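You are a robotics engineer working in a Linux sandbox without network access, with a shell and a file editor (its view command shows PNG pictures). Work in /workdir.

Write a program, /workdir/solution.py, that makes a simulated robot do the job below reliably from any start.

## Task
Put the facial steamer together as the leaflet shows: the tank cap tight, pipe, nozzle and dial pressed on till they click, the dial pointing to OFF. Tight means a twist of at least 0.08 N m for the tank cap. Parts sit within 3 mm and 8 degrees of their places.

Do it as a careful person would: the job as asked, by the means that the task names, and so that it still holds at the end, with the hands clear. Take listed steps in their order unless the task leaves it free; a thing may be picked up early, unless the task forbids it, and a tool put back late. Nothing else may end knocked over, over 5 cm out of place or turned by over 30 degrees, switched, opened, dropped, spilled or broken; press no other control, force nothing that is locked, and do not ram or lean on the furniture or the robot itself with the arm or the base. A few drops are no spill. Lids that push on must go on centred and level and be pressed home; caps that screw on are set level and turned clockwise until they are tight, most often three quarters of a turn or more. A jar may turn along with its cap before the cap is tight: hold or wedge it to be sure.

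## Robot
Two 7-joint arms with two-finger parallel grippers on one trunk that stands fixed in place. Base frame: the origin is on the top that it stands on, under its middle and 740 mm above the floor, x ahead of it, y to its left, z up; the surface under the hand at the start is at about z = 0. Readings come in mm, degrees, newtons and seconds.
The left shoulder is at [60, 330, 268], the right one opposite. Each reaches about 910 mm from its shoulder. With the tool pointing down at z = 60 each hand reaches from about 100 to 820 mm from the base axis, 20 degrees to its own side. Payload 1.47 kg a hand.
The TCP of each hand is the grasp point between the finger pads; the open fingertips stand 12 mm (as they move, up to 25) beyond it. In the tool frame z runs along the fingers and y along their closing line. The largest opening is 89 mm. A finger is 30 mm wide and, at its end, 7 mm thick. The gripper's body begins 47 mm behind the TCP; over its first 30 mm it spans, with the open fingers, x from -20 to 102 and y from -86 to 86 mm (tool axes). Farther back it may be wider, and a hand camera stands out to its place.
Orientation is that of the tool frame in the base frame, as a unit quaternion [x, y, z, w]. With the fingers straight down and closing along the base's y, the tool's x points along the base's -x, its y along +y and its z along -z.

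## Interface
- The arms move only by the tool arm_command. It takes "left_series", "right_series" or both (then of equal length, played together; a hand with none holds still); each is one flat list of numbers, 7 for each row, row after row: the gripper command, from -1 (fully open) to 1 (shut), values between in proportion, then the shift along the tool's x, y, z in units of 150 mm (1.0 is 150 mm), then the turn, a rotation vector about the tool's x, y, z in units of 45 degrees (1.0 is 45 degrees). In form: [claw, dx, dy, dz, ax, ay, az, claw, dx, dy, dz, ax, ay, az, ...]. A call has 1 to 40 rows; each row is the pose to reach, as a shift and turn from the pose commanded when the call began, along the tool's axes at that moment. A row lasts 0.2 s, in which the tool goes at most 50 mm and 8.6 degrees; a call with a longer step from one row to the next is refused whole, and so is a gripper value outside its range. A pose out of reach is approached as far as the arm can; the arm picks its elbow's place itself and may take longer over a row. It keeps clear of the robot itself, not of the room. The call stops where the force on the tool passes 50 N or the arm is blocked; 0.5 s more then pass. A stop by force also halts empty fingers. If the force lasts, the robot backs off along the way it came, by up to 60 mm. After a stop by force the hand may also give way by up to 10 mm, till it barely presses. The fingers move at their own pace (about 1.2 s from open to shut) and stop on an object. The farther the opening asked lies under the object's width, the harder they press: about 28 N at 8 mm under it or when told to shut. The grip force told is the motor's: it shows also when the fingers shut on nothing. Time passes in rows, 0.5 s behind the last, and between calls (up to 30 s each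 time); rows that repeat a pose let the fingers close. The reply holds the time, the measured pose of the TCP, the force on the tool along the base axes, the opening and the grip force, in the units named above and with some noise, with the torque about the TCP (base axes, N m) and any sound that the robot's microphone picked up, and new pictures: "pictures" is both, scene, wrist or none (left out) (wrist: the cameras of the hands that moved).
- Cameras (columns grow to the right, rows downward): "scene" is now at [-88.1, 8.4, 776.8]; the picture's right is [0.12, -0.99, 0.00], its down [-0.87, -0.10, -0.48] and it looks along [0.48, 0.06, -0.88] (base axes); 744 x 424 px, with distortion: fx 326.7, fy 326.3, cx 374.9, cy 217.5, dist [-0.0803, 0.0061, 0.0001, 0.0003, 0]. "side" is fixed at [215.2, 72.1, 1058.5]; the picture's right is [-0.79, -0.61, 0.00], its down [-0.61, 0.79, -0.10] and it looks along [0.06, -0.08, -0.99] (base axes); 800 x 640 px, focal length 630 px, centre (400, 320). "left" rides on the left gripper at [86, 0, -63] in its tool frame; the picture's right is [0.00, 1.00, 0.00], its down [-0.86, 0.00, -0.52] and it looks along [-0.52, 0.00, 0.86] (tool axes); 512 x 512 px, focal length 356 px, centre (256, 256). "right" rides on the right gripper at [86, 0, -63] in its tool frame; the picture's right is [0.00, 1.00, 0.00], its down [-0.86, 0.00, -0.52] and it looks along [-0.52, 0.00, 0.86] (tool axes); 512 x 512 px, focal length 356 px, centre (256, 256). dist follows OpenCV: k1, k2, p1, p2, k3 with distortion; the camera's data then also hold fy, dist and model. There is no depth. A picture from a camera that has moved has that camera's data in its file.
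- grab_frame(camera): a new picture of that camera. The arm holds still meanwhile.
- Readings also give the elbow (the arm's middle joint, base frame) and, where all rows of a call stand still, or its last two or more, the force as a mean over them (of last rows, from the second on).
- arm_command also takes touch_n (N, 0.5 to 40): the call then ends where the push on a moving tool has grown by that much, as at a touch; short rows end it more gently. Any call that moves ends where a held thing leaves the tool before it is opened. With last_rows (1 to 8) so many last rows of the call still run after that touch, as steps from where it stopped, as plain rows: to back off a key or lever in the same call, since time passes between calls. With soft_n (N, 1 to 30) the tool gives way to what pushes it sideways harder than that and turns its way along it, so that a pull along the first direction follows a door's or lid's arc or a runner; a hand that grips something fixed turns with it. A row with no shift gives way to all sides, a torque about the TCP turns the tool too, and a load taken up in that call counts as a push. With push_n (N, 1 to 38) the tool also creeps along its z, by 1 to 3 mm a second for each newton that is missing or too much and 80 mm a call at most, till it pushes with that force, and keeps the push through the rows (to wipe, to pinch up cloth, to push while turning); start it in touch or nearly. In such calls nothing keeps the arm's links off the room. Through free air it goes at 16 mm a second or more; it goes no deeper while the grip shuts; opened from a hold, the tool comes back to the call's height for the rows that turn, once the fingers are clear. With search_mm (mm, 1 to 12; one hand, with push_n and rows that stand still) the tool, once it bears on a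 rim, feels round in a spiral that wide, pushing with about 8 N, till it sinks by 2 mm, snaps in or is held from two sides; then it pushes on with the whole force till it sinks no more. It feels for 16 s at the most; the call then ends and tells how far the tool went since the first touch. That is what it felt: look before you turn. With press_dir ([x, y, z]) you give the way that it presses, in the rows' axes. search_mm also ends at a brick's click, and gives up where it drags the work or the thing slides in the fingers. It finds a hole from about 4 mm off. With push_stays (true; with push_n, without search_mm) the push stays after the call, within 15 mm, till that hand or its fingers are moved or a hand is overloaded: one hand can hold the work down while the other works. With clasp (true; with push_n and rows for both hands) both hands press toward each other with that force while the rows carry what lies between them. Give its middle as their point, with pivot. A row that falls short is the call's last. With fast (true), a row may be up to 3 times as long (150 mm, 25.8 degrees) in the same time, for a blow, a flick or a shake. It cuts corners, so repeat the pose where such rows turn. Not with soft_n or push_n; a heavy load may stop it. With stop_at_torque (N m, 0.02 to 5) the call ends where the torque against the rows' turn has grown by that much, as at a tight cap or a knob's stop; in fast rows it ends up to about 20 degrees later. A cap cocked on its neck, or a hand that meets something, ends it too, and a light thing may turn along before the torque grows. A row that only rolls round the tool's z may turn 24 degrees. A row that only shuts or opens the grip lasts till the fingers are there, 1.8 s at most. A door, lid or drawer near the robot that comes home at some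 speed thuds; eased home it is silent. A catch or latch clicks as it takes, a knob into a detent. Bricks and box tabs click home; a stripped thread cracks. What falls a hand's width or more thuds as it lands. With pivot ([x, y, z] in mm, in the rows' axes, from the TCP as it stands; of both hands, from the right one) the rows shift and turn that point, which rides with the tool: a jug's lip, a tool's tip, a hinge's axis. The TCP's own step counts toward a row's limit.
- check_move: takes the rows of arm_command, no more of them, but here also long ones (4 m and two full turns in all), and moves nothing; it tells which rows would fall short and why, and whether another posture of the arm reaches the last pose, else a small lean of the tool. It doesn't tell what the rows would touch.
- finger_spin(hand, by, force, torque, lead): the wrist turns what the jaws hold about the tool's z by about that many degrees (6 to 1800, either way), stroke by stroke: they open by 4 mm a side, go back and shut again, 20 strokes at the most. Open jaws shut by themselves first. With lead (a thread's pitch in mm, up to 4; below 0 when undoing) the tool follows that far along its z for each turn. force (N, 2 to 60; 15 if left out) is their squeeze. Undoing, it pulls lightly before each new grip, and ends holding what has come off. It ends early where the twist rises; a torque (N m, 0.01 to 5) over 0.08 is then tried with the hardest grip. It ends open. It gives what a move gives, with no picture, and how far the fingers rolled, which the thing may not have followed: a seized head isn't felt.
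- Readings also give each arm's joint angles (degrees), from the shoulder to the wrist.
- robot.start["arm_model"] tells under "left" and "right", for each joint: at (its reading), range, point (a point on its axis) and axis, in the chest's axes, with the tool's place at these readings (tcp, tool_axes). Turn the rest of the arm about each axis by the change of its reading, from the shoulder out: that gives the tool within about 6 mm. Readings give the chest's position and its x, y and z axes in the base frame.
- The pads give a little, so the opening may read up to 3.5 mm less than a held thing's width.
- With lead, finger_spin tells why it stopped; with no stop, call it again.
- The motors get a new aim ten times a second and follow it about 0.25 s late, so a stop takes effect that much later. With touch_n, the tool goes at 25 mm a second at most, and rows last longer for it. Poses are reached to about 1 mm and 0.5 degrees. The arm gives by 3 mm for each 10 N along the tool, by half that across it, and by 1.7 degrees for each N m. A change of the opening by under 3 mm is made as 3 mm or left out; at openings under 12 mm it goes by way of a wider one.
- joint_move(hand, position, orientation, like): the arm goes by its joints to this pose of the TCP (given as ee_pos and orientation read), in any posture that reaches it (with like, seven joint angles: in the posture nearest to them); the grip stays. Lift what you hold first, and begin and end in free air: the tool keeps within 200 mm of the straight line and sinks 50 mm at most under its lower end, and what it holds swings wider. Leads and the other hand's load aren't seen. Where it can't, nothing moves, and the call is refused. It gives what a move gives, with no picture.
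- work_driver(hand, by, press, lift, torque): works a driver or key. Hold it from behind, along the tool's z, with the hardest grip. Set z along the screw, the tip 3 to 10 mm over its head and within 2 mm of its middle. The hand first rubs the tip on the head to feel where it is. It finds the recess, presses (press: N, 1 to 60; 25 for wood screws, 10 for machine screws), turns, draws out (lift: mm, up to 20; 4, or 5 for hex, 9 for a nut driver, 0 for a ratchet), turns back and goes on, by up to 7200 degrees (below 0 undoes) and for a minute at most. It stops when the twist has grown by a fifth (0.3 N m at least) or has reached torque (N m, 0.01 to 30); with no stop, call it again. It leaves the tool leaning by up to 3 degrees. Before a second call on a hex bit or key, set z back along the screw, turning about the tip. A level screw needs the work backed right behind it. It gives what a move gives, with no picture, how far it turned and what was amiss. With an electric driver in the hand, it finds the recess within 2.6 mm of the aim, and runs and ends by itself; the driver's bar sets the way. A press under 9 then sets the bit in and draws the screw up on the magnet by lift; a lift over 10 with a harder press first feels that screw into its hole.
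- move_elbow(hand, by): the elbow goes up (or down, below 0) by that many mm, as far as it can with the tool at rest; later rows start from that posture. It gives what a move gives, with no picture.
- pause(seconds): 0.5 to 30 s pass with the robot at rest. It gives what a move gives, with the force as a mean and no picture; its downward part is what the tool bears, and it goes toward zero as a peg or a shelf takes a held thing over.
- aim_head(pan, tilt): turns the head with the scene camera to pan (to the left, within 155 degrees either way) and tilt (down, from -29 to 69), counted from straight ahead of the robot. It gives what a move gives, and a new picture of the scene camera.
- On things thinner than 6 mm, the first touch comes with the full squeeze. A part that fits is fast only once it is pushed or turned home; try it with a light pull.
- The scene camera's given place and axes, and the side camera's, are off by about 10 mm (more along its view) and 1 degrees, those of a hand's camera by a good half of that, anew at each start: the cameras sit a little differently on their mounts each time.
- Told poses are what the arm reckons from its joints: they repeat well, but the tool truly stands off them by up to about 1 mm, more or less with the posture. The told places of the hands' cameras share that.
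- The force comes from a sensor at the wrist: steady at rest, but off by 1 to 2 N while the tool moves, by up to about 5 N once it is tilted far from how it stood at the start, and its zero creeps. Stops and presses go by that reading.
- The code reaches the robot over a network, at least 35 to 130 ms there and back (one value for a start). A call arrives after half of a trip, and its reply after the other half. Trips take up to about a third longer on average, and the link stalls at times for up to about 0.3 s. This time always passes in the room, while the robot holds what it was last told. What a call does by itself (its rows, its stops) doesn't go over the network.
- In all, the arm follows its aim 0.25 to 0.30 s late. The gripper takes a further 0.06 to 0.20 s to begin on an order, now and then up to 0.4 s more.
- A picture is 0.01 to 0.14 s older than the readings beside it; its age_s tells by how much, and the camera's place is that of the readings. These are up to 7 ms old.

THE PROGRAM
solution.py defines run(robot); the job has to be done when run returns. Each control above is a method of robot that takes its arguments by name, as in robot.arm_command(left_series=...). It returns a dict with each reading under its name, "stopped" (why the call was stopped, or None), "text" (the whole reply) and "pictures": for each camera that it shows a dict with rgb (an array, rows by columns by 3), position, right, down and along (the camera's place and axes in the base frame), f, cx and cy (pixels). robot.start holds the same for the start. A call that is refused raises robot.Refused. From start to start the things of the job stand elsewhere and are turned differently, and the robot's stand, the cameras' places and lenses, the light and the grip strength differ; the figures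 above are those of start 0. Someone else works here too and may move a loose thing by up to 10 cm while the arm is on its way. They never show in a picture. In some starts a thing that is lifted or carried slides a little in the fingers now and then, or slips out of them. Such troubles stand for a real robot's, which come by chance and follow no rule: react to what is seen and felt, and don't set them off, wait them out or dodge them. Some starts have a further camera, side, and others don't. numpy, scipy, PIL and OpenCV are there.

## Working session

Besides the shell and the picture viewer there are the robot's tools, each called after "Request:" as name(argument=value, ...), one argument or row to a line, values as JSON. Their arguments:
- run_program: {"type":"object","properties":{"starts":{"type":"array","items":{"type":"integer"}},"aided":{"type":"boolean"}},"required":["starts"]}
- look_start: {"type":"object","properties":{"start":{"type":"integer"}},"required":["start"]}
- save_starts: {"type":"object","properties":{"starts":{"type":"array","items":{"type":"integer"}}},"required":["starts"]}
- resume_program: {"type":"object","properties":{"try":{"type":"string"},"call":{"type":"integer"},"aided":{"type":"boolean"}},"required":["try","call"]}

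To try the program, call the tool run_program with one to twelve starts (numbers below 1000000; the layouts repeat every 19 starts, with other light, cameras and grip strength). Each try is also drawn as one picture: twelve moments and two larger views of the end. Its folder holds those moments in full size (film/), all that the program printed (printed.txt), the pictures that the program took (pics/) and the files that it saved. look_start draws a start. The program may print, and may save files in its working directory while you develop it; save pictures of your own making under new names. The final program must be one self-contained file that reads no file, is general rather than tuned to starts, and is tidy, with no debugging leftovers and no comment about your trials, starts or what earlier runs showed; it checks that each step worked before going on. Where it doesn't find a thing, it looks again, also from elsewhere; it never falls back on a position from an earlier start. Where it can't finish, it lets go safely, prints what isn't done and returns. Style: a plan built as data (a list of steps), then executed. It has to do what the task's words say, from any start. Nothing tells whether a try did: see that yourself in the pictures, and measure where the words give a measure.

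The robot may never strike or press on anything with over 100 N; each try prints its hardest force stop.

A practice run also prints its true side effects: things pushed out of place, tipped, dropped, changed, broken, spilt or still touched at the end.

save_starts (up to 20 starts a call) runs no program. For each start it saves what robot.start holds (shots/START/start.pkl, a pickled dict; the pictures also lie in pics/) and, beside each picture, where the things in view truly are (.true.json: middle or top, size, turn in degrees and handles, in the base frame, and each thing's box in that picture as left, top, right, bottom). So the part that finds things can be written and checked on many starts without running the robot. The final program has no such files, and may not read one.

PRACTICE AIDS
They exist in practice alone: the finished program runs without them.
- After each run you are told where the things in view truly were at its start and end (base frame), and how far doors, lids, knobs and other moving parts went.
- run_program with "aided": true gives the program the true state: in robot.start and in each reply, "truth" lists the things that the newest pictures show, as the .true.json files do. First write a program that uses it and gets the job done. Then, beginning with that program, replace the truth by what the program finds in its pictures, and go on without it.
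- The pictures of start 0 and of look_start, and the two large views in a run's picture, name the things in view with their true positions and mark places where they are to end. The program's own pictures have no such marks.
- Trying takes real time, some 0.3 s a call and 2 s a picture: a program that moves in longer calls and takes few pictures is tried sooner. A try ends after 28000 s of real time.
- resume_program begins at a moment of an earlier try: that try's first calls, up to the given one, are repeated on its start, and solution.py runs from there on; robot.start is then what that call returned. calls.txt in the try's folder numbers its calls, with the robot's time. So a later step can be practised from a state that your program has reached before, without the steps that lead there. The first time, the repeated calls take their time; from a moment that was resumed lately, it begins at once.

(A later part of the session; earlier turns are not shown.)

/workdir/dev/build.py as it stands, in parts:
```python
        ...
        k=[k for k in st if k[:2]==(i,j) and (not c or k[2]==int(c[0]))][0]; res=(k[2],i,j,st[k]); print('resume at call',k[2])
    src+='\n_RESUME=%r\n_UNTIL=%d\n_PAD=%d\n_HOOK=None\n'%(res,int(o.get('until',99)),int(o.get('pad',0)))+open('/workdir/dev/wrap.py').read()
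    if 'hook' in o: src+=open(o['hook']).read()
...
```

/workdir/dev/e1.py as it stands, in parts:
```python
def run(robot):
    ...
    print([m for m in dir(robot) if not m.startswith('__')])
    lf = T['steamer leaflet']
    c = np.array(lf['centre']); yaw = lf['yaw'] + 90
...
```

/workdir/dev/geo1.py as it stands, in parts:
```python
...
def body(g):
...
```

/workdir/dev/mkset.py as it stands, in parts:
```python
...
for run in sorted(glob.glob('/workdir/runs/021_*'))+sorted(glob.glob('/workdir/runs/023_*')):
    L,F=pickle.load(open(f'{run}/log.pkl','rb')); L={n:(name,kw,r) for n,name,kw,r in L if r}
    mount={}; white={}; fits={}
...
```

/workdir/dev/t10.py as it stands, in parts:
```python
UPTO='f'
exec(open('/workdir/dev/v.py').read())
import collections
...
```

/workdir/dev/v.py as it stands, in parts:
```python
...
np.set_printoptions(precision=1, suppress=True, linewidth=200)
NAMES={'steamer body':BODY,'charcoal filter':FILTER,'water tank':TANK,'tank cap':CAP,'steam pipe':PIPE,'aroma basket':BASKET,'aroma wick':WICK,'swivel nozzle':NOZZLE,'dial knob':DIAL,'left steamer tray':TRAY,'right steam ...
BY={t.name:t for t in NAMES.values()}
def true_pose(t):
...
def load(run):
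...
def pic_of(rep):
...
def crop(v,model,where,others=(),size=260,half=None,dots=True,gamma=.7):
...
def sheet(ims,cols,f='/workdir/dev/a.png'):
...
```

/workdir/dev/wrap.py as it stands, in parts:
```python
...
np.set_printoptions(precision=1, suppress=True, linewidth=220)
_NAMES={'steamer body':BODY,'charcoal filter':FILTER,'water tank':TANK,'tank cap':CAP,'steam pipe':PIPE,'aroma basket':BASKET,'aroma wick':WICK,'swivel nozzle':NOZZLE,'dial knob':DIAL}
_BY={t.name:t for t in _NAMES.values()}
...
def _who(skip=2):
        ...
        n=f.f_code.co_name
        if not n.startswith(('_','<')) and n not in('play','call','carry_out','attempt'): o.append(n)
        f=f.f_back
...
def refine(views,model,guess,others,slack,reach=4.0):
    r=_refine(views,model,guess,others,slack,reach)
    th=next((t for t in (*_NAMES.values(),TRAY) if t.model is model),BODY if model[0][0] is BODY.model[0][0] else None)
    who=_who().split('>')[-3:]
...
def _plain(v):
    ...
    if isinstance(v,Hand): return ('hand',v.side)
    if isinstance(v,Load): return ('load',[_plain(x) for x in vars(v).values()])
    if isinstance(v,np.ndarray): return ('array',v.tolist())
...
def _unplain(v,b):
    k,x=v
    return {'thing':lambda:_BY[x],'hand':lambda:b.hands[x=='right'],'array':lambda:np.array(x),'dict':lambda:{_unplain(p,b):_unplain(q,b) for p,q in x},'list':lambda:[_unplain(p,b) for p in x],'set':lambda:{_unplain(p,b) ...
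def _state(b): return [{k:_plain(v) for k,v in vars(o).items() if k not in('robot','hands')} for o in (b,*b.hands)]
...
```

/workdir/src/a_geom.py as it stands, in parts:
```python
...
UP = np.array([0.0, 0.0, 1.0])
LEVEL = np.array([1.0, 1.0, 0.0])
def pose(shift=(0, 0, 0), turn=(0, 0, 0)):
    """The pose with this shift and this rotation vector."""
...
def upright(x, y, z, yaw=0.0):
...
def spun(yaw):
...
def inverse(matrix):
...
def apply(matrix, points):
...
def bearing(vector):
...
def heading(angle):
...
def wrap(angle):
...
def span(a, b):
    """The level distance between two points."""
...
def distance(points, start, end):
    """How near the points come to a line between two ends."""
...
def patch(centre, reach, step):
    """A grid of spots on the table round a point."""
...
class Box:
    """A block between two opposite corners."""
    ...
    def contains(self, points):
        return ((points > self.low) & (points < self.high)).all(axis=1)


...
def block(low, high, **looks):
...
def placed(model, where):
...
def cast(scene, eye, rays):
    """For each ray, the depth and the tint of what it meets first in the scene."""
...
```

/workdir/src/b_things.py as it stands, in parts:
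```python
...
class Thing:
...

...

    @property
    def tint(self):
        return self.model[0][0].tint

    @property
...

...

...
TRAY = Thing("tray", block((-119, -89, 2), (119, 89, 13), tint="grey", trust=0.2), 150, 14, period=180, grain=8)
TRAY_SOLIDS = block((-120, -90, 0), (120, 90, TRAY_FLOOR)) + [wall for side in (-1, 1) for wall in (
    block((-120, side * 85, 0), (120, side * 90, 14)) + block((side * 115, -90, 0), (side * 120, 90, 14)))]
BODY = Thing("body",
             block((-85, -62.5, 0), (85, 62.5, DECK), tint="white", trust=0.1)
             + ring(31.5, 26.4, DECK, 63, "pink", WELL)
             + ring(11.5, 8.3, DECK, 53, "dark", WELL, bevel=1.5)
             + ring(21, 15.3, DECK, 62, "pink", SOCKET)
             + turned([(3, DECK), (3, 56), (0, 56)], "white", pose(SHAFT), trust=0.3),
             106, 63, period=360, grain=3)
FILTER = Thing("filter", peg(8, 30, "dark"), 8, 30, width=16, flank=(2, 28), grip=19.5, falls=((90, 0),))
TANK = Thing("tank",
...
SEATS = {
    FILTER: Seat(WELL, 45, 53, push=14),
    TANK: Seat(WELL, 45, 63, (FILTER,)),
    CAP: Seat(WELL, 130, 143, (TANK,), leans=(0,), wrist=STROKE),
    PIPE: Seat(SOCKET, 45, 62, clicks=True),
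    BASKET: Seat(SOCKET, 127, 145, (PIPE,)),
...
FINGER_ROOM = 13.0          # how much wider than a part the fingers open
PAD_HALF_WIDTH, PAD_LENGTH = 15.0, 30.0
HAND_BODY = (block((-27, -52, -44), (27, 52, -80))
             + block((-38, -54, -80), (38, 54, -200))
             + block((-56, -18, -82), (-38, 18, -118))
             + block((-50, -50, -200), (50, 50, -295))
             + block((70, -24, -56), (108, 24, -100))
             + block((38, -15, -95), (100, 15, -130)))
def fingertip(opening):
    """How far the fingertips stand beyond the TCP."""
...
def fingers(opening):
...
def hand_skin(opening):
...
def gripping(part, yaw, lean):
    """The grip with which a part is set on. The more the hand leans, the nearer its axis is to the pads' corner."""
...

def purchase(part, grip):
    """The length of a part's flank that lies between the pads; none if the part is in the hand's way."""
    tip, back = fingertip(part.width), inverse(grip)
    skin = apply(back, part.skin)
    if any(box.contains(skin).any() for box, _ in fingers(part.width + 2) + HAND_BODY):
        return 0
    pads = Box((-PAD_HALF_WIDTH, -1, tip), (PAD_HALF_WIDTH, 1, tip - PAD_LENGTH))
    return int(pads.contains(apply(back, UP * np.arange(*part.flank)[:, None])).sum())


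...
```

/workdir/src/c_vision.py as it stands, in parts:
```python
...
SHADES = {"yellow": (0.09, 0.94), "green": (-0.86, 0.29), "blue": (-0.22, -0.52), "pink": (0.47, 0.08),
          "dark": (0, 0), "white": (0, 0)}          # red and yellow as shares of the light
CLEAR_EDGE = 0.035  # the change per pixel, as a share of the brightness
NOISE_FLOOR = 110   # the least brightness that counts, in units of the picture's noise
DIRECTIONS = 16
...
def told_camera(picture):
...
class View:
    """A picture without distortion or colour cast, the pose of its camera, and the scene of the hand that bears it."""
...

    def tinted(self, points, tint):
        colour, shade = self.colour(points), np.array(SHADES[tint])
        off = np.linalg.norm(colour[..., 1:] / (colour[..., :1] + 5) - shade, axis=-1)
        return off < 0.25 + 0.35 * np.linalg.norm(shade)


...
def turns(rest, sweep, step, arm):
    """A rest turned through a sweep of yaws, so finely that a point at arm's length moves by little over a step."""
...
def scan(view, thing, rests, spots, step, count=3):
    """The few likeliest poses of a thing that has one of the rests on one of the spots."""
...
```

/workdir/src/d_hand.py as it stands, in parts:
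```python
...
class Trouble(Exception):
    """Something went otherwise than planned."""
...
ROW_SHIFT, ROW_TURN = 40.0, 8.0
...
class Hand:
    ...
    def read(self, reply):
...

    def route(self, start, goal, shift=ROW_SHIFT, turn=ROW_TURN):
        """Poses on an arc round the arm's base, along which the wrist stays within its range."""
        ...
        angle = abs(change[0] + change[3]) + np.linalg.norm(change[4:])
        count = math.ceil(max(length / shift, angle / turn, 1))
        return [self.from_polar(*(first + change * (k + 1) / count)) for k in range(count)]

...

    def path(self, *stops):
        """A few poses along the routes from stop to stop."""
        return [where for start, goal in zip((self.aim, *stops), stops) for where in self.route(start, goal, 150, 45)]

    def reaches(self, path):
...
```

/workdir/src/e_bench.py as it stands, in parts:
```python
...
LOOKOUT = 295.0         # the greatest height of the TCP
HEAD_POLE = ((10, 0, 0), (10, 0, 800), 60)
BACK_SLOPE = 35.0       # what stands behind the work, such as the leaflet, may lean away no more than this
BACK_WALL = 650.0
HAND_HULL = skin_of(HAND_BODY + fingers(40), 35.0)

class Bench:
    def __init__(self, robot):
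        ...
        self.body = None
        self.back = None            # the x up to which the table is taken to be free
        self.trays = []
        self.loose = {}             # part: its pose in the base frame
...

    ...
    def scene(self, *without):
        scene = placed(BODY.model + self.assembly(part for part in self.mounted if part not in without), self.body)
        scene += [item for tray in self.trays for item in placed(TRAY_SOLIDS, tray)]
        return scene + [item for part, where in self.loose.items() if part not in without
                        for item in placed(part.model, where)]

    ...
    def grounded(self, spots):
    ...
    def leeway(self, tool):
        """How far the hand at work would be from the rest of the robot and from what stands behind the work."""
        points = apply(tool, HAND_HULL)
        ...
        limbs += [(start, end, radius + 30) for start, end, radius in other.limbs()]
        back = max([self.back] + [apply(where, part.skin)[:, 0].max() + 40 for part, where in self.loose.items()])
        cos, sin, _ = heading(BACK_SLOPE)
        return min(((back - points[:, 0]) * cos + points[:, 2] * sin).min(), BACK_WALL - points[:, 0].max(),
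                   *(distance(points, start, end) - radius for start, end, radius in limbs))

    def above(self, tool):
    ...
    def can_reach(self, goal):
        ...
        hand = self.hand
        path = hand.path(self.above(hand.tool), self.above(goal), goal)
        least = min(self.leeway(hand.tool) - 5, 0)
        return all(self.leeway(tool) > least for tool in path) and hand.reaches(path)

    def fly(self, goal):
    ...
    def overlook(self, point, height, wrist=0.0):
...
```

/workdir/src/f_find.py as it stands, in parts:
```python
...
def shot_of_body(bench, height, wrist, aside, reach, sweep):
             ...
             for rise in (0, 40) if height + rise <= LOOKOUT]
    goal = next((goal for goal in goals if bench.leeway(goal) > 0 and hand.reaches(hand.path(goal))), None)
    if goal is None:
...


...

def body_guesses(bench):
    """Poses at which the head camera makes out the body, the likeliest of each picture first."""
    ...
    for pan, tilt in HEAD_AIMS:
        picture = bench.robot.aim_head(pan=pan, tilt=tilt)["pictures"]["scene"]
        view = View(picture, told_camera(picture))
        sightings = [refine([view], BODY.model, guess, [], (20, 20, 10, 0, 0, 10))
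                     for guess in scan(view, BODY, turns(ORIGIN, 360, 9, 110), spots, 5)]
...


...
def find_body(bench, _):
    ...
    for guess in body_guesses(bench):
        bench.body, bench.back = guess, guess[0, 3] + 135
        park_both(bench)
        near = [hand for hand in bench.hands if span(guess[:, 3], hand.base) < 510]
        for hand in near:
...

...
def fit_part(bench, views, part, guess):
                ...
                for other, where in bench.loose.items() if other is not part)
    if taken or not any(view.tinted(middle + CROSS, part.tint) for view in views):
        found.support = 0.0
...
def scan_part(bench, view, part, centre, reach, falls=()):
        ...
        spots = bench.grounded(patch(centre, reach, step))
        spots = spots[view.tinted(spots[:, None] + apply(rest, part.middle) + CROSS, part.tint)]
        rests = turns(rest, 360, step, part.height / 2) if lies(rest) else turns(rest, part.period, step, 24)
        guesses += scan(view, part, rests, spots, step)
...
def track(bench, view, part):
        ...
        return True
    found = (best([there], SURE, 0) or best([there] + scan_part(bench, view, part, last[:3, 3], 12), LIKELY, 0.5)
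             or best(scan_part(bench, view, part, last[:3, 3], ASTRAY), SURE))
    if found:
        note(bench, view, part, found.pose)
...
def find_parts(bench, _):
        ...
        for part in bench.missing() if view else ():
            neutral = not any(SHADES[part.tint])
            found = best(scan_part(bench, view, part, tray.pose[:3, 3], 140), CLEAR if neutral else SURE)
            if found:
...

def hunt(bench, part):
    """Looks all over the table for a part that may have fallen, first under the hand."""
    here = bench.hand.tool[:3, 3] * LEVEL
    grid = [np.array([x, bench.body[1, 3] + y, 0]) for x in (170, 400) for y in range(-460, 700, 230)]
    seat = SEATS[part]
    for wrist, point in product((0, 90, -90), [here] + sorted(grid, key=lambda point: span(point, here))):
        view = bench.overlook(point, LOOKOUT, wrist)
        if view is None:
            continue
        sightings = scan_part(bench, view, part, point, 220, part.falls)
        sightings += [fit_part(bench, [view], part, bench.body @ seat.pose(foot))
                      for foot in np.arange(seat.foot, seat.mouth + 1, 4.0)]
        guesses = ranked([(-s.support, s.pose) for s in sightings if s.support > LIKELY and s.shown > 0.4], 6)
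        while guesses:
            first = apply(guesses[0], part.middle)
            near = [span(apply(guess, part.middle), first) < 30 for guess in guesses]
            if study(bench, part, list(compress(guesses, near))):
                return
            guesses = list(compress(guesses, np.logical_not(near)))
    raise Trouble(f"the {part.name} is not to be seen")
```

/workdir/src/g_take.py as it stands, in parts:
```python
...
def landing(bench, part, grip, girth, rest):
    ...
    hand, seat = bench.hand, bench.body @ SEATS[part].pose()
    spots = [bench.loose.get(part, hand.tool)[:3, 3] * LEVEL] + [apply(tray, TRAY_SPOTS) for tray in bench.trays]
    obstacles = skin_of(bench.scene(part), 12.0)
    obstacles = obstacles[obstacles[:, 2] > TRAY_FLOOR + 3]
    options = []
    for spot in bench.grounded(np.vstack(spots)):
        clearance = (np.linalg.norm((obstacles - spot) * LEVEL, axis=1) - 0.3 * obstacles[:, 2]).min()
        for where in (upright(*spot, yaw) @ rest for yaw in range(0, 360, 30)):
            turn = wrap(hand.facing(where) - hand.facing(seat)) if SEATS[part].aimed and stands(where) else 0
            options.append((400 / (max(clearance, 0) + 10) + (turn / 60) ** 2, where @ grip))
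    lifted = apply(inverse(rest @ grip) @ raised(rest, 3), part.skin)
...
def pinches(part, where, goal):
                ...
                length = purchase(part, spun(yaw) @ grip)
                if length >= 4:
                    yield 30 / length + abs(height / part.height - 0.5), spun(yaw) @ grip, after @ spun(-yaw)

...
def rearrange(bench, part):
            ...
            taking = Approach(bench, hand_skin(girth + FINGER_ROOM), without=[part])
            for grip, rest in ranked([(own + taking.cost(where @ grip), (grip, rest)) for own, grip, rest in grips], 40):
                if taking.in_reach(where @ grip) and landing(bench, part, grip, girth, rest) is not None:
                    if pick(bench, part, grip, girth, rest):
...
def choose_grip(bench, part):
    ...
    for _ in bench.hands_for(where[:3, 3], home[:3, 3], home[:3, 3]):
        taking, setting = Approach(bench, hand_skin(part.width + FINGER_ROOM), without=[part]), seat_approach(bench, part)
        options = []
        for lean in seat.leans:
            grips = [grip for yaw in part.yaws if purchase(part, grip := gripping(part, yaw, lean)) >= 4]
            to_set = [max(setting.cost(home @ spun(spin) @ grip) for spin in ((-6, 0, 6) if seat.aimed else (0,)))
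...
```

View /workdir/runs/024_start0/film.png

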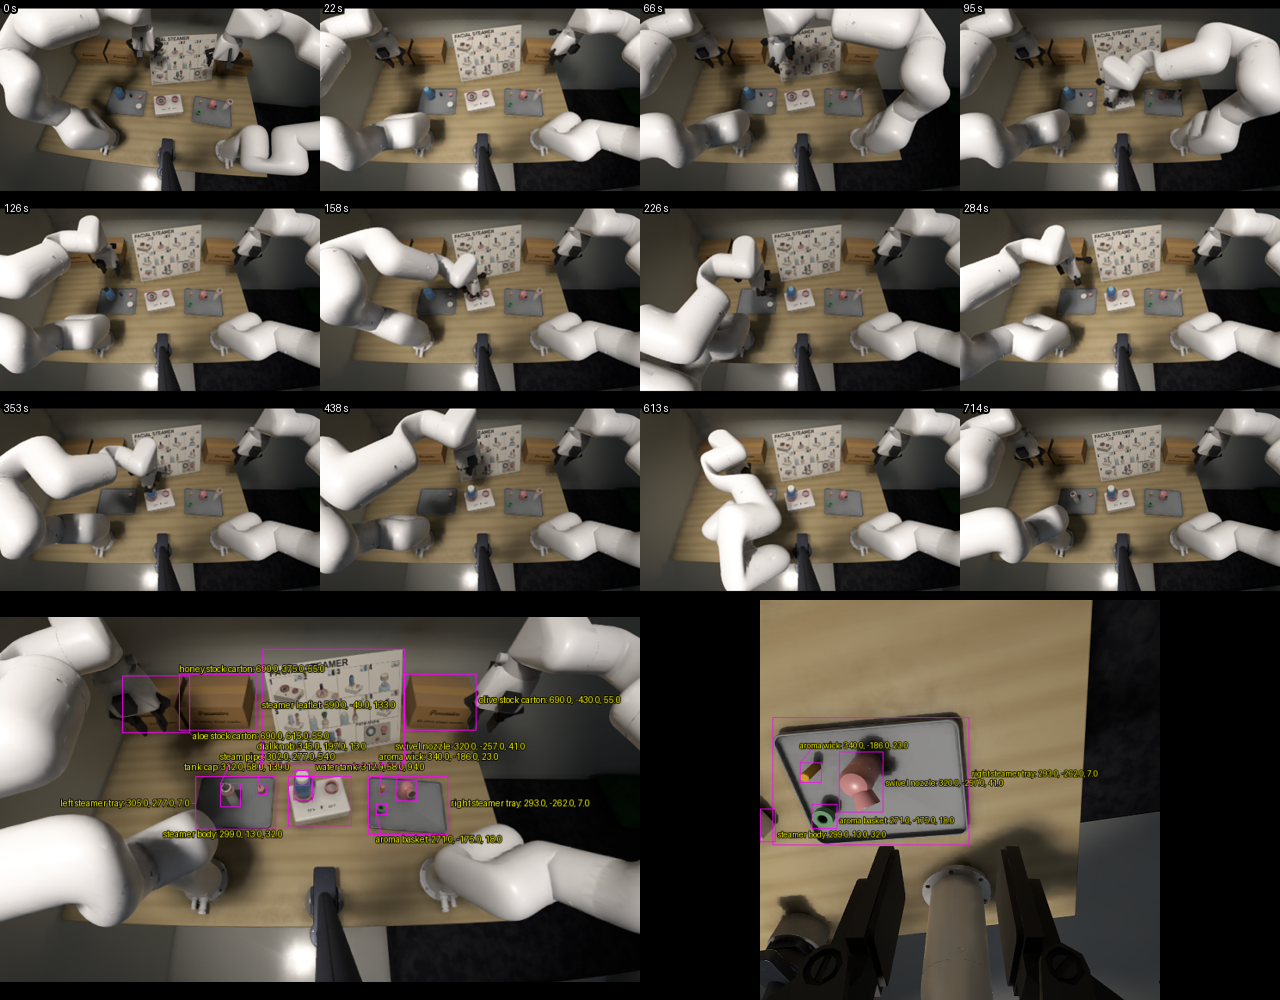

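```bash
cd /workdir && cat > dev/ed.py <<'E'
def sub(f,a,b):
    f='/workdir/src/'+next(n for n in __import__('os').listdir('/workdir/src') if n.startswith(f)) if len(f)==1 else f
    s=open(f).read(); assert s.count(a)==1,(f,s.count(a),a); open(f,'w').write(s.replace(a,b))
E
python - <<'E'
exec(open('/workdir/dev/ed.py').read())
sub('c',"NOISE_FLOOR = 110 ","NOISE_FLOOR = 100 ")
sub('a','''        return ((points > self.low) & (points < self.high)).all(axis=1)
''','''        return self.outside(points) < 0

    def outside(self, points):
        """How far each point is beyond the face that it is farthest beyond; below zero inside."""
        return np.maximum(self.low - points, points - self.high).max(axis=1)
''')
sub('b','''FILTER = Thing("filter"''','''LEAFLET = Thing("leaflet", placed(block((-210, 0, 0), (210, 2, 297), tint="white", trust=0.1),
                                  pose((0, -92, 0), (-27, 0, 0))), 230, 265, period=360, grain=10)
FILTER = Thing("filter"''')
sub('b','''    @property
    def tint(self):
        return self.model[0][0].tint
''','''    @property
    def tints(self):
        return {solid.tint for solid, _ in self.model}
''')
sub('b','''def purchase(part, grip):
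    """The length of a part's flank that lies between the pads; none if the part is in the hand's way."""
    tip, back = fingertip(part.width), inverse(grip)
    skin = apply(back, part.skin)
    if any(box.contains(skin).any() for box, _ in fingers(part.width + 2) + HAND_BODY):
        return 0
    pads = Box((-PAD_HALF_WIDTH, -1, tip), (PAD_HALF_WIDTH, 1, tip - PAD_LENGTH))
    return int(pads.contains(apply(back, UP * np.arange(*part.flank)[:, None])).sum())
''','''def fits(part, grip):
    """Whether no more of a part than its flank is in the hand's way."""
    skin = apply(inverse(grip), part.skin)
    return not any(box.contains(skin).any() for box, _ in fingers(part.width + 2) + HAND_BODY)


def purchase(part, grip):
    """The length of a part's flank that lies between the pads."""
    tip = fingertip(part.width)
    pads = Box((-PAD_HALF_WIDTH, -1, tip), (PAD_HALF_WIDTH, 1, tip - PAD_LENGTH))
    return int(pads.contains(apply(inverse(grip), UP * np.arange(*part.flank)[:, None])).sum())
''')
sub('c','''    def tinted(self, points, tint):
        colour, shade = self.colour(points), np.array(SHADES[tint])
        off = np.linalg.norm(colour[..., 1:] / (colour[..., :1] + 5) - shade, axis=-1)
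        return off < 0.25 + 0.35 * np.linalg.norm(shade)
''','''    def tinted(self, points, tints):
        """Whether each group of points has one of these tints."""
        colour = self.colour(points)
        shade = colour[..., 1:] / (colour[..., :1] + 5)
        return np.any([np.linalg.norm(shade - SHADES[tint], axis=-1) < 0.25 + 0.35 * math.hypot(*SHADES[tint])
                       for tint in tints], axis=0)
''')
sub('e','''BACK_SLOPE = 35.0       # what stands behind the work, such as the leaflet, may lean away no more than this
BACK_WALL = 650.0
''','''WORKSPACE = ((-500, -750, -1000), (380, 620, 1000))     # the hands stay in it; from where the body first stood
''')
sub('e','''        self.back = None            # the x up to which the table is taken to be free
''','''        self.leaflet = None
        self.workspace = None
''')
sub('e','''        scene += [item for tray in self.trays for item in placed(TRAY_SOLIDS, tray)]
''','''        scene += placed(LEAFLET.model, self.leaflet)
        scene += [item for tray in self.trays for item in placed(TRAY_SOLIDS, tray)]
''')
sub('e','''        """How far the hand at work would be from the rest of the robot and from what stands behind the work."""''','''        """How far the hand at work would be from the rest of the robot, the leaflet and the workspace's bounds."""''')
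sub('e','''        back = max([self.back] + [apply(where, part.skin)[:, 0].max() + 40 for part, where in self.loose.items()])
        cos, sin, _ = heading(BACK_SLOPE)
        return min(((back - points[:, 0]) * cos + points[:, 2] * sin).min(), BACK_WALL - points[:, 0].max(),
                   *(distance(points, start, end) - radius for start, end, radius in limbs))
''','''        (board, where), = placed(LEAFLET.model, self.leaflet)
        return min(board.outside(apply(inverse(where), points)).min() - 25, -self.workspace.outside(points).max(),
                   *(distance(points, start, end) - radius for start, end, radius in limbs))
''')
sub('e','''        path = hand.path(self.above(hand.tool), self.above(goal), goal)
        least = min(self.leeway(hand.tool) - 5, 0)
        return all(self.leeway(tool) > least for tool in path) and hand.reaches(path)
''','''        stops = self.above(hand.tool), self.above(goal), goal
        least = min(self.leeway(hand.tool) - 5, 0)
        return all(self.leeway(tool) > least for tool in hand.path(stops)) and hand.reaches(hand.path(stops, 4))
''')
sub('d','''    def path(self, *stops):
        """A few poses along the routes from stop to stop."""
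        return [where for start, goal in zip((self.aim, *stops), stops) for where in self.route(start, goal, 150, 45)]
''','''    def path(self, stops, rows=1):
        """Poses along the routes from stop to stop, so many rows apart."""
        return [where for start, goal in zip((self.aim, *stops), stops) for where in self.route(start, goal, rows)]
''')
sub('d',"def route(self, start, goal, shift=ROW_SHIFT, turn=ROW_TURN):","def route(self, start, goal, rows=1):")
sub('d',"count = math.ceil(max(length / shift, angle / turn, 1))","count = math.ceil(max(length / ROW_SHIFT, angle / ROW_TURN, 1) / rows)")
sub('f',"hand.reaches(hand.path(goal))","hand.reaches(hand.path([goal], 4))")
sub('f','''        picture = bench.robot.aim_head(pan=pan, tilt=tilt)["pictures"]["scene"]
        view = View(picture, told_camera(picture))
''','''        view = head_view(bench, pan, tilt)
''')
sub('f','''def body_guesses(bench):''','''def head_view(bench, pan, tilt):
    picture = bench.robot.aim_head(pan=pan, tilt=tilt)["pictures"]["scene"]
    return View(picture, told_camera(picture))


def find_leaflet(bench):
    """The pose of the leaflet behind the body; if it is not to be seen, as near a one as leaves room to work."""
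    behind = bench.body[:3, 3] + (280, 0, 0)
    for tilt in (55, 45):
        view = head_view(bench, bearing(behind), tilt)
        guesses = scan(view, LEAFLET, turns(spun(-90), 70, LEAFLET.grain, 250), patch(behind, 220, 8), LEAFLET.grain)
        found = best([refine([view], LEAFLET.model, guess, [], (20, 20, 0, 0, 0, 10), 6) for guess in guesses], LIKELY)
        if found:
            return found.pose
    return upright(*behind - (60, 0, 0), -90)


def body_guesses(bench):''')
sub('f','''        bench.body, bench.back = guess, guess[0, 3] + 135
        park_both(bench)
''','''        bench.body, bench.workspace = guess, Box(*guess[:3, 3] + WORKSPACE)
        park_both(bench)
        bench.leaflet = find_leaflet(bench)
''')
sub('f',"view.tinted(middle + CROSS, part.tint)","view.tinted(middle + CROSS, part.tints)")
sub('f','''        spots = spots[view.tinted(spots[:, None] + apply(rest, part.middle) + CROSS, part.tint)]
''','''        middles = spots + apply(rest, part.middle)
        open_to_view = cast(placed(LEAFLET.model, bench.leaflet), view.eye, middles - view.eye)[0] > 1
        spots = spots[open_to_view & view.tinted(middles[:, None] + CROSS, part.tints)]
''')
sub('f','''    found = (best([there], SURE, 0) or best([there] + scan_part(bench, view, part, last[:3, 3], 12), LIKELY, 0.5)
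             or best(scan_part(bench, view, part, last[:3, 3], ASTRAY), SURE))
''','''    found = (best([there], SURE, 0) or best(scan_part(bench, view, part, last[:3, 3], ASTRAY), SURE)
             or best([there], LIKELY, 0))
''')
sub('f','''            neutral = not any(SHADES[part.tint])
''','''            neutral = part.tints <= {"white", "dark"}
''')
s=open('/workdir/src/f_find.py').read(); i=s.index('def hunt')
s=s[:i]+'''def hunt(bench, part):
    """Looks all over the table for a part that may have fallen, first under the hand."""
    seat, here, tried = SEATS[part], bench.hand.tool[:3, 3] * LEVEL, []
    grid = [bench.body[:3, 3] * LEVEL + (x, y, 0) for x in (-80, 120) for y in range(-460, 461, 230)]
    for wrist, point in product((0, 90, -90), [here] + sorted(grid, key=lambda point: span(point, here))):
        view = bench.overlook(point, LOOKOUT, wrist)
        if view is None:
            continue
        sightings = scan_part(bench, view, part, point, 220, part.falls)
        sightings += [fit_part(bench, [view], part, bench.body @ seat.pose(foot))
                      for foot in np.arange(seat.foot, seat.mouth + 1, 4.0)]
        guesses = ranked([(-s.support, s.pose) for s in sightings if s.support > LIKELY and s.shown > 0.4], 6)
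        middles = [apply(guess, part.middle) for guess in guesses]
        for middle in middles:
            if all(span(middle, other) > 20 for other in tried):
                tried.append(middle)
                if study(bench, part, list(compress(guesses, [span(middle, other) < 30 for other in middles]))):
                    return
    raise Trouble(f"the {part.name} is not to be seen")
'''
open('/workdir/src/f_find.py','w').write(s)
sub('g',"                if length >= 4:\n","                if length >= 4 and fits(part, spun(yaw) @ grip):\n")
sub('g',"if purchase(part, grip := gripping(part, yaw, lean)) >= 4]","if fits(part, grip := gripping(part, yaw, lean))]")
sub('g','''    spots = [bench.loose.get(part, hand.tool)[:3, 3] * LEVEL] + [apply(tray, TRAY_SPOTS) for tray in bench.trays]
''','''    here = bench.loose.get(part, hand.tool)[:3, 3] * LEVEL
''')
sub('g','''    for spot in bench.grounded(np.vstack(spots)):
''','''    for spot in bench.grounded(np.vstack([here, *(apply(tray, TRAY_SPOTS) for tray in bench.trays)])):
''')
sub('g',"options.append((400 / (max(clearance, 0) + 10) + (turn / 60) ** 2, where @ grip))","options.append((400 / (max(clearance, 0) + 10) + span(spot, here) / 80 + (turn / 60) ** 2, where @ grip))")
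sub('g','''            for grip, rest in ranked([(own + taking.cost(where @ grip), (grip, rest)) for own, grip, rest in grips], 40):
''','''            options = [(own + taking.cost(where @ grip), (grip, rest)) for own, grip, rest in grips]
            for grip, rest in ranked(options, 40):
''')
sub('g','''        taking, setting = Approach(bench, hand_skin(part.width + FINGER_ROOM), without=[part]), seat_approach(bench, part)
        options = []
''','''        taking = Approach(bench, hand_skin(part.width + FINGER_ROOM), without=[part])
        setting, options = seat_approach(bench, part), []
''')
W='/workdir/dev/wrap.py'
sub(W,"for t in (*_NAMES.values(),TRAY)","for t in (*_NAMES.values(),TRAY,LEAFLET)")
sub(W,"_NAMES={'steamer body':BODY,","_NAMES={'steamer leaflet':LEAFLET,'steamer body':BODY,")
sub(W,"    if isinstance(v,Load)","    if isinstance(v,Box): return ('box',[v.low.tolist(),v.high.tolist()])\n    if isinstance(v,Load)")
sub(W,"'raw':lambda:x,","'raw':lambda:x,'box':lambda:Box(*x),")
sub(W,"n not in('play','call','carry_out','attempt')","n not in('play','call','carry_out','attempt') and [n]!=o[-1:]")
sub('/workdir/dev/v.py',"NAMES={'steamer body':BODY,","NAMES={'steamer leaflet':LEAFLET,'steamer body':BODY,")
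E
grep -n "\.tint\b" src/*.py | grep -v solid.tint; cat > dev/t11.py <<'E'
exec(open('/workdir/dev/v.py').read())
ims=[]
for run in sorted(glob.glob('/workdir/runs/02[134]_*')):
    L,F=pickle.load(open(f'{run}/log.pkl','rb')); T={}
    for n,name,kw,r in L[:3]:
        for t in (r or {}).get('truth') or []: T[t['name']]=t
    reps=[r for n,name,kw,r in L if name=='aim_head']
    for r in reps[:1]:
        for t in r['truth']: T[t['name']]=t
        p=pic_of(r); view=View(p,told_camera(p)); t0=time.time()
        behind=np.array(T['steamer body']['centre'])*LEVEL+(280,0,0)
        guesses = scan(view, LEAFLET, turns(spun(-90), 70, LEAFLET.grain, 250), patch(behind, 220, 8), LEAFLET.grain)
        S=[refine([view], LEAFLET.model, guess, [], (20, 20, 0, 0, 0, 10), 6) for guess in guesses]
        g=true_pose(T['steamer leaflet']); f=best(S,0)
        print(run[-11:],['%.2f/%.2f e%.0f %s %.0f'%(s.support,s.shown,s.evidence,(s.pose-g)[:2,3].round(),wrap(bearing(s.pose[:,0])-bearing(g[:,0]))) for s in S],'%.1fs'%(time.time()-t0))
        ims.append(crop(view,LEAFLET.model,f.pose if f else g,size=250))
sheet(ims,5)
E
python dev/t11.py
```

```text
src/a_geom.py:152:        self.corners, self.tint, self.trust, self.smooth = np.array(corners, float), tint, trust, smooth
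src/a_geom.py:201:        self.tint, self.trust = tint, trust
/021_start0 ['0.91/1.00 e8 [9. 0.] -0', '0.75/1.00 e5 [-0. 40.] -0', '0.64/1.00 e4 [  30. -104.] 2'] 0.6s
/021_start1 ['0.91/1.00 e8 [-1. -2.] -0', '0.72/1.00 e5 [15. 70.] -0', '0.69/1.00 e5 [ -27. -108.] 2'] 0.7s
021_start10 ['0.84/1.00 e9 [10. -8.] 0', '0.62/1.00 e4 [ -12. -116.] 0', '0.61/1.00 e4 [ -3. -77.] -1'] 0.6s
021_start13 ['0.82/1.00 e9 [  0. -16.] -1', '0.51/1.00 e2 [-16.  64.] -1', '0.62/1.00 e5 [   3. -124.] 2'] 0.6s
021_start14 ['0.82/1.00 e8 [-31.  -3.] 1', '0.48/1.00 e1 [-61. 247.] 10', '0.68/1.00 e5 [-31.  46.] 1'] 0.6s
021_start16 ['0.84/1.00 e7 [-9. 11.] -0', '0.64/1.00 e4 [-25.  46.] 2', '0.54/1.00 e2 [-49. 222.] -7'] 0.6s
/021_start2 ['0.78/1.00 e6 [15.  6.] 0', '0.55/1.00 e2 [19. 42.] 0', '0.53/1.00 e2 [  9. -32.] 0'] 0.6s
/021_start4 ['0.77/1.00 e6 [-7. -2.] 3', '0.56/1.00 e3 [18. 66.] 1', '0.59/1.00 e3 [-36.   6.] -6'] 0.6s
/021_start5 ['0.77/1.00 e7 [39.  4.] 2', '0.70/1.00 e6 [ 0. 10.] -2', '0.59/1.00 e3 [29. 44.] 4'] 0.6s
/021_start6 ['0.79/1.00 e6 [ 1. -0.] -2', '0.59/1.00 e3 [ 7. 46.] 2', '0.61/1.00 e3 [  9. -44.] 2'] 0.7s
/021_start9 ['0.71/1.00 e5 [18. -2.] 4', '0.57/1.00 e4 [ 10. -83.] 4', '0.60/1.00 e4 [ 20. -43.] 1'] 0.7s
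023_start11 ['0.69/1.00 e5 [ 0. -7.] -1', '0.60/1.00 e4 [  -9. -116.] 3', '0.60/1.00 e4 [  1. -87.] 2'] 0.7s
023_start12 ['0.91/1.00 e8 [ 2. -2.] 0', '0.61/1.00 e4 [ -21. -111.] -0', '0.62/1.00 e4 [-1. 39.] 3'] 0.7s
023_start15 ['0.84/1.00 e8 [-7.  1.] 0', '0.68/1.00 e6 [ 2. 35.] 0', '0.72/1.00 e6 [-21. -51.] 0'] 0.7s
023_start18 ['0.87/1.00 e9 [-19.  -7.] 2', '0.68/1.00 e6 [ -13. -113.] 3', '0.62/1.00 e4 [-23.  70.] 3'] 0.7s
/023_start7 ['0.80/1.00 e7 [-15.   6.] 1', '0.55/1.00 e3 [-16.  75.] -1', '0.50/1.00 e2 [-39. 164.] 4'] 0.7s
/023_start8 ['0.88/1.00 e8 [-27.   8.] -2', '0.69/1.00 e5 [-23. -72.] -2', '0.68/1.00 e5 [-31.  77.] -2'] 0.6s
/024_start0 ['0.76/1.00 e6 [  34. -108.] -0', '0.86/1.00 e7 [9. 0.] 0', '0.60/1.00 e4 [  40. -149.] -1'] 0.7s
024_start11 ['0.59/1.00 e3 [-3. -6.] 0', '0.62/1.00 e4 [  2. -75.] 0', '0.57/1.00 e3 [ -13. -174.] 5'] 0.7s
```

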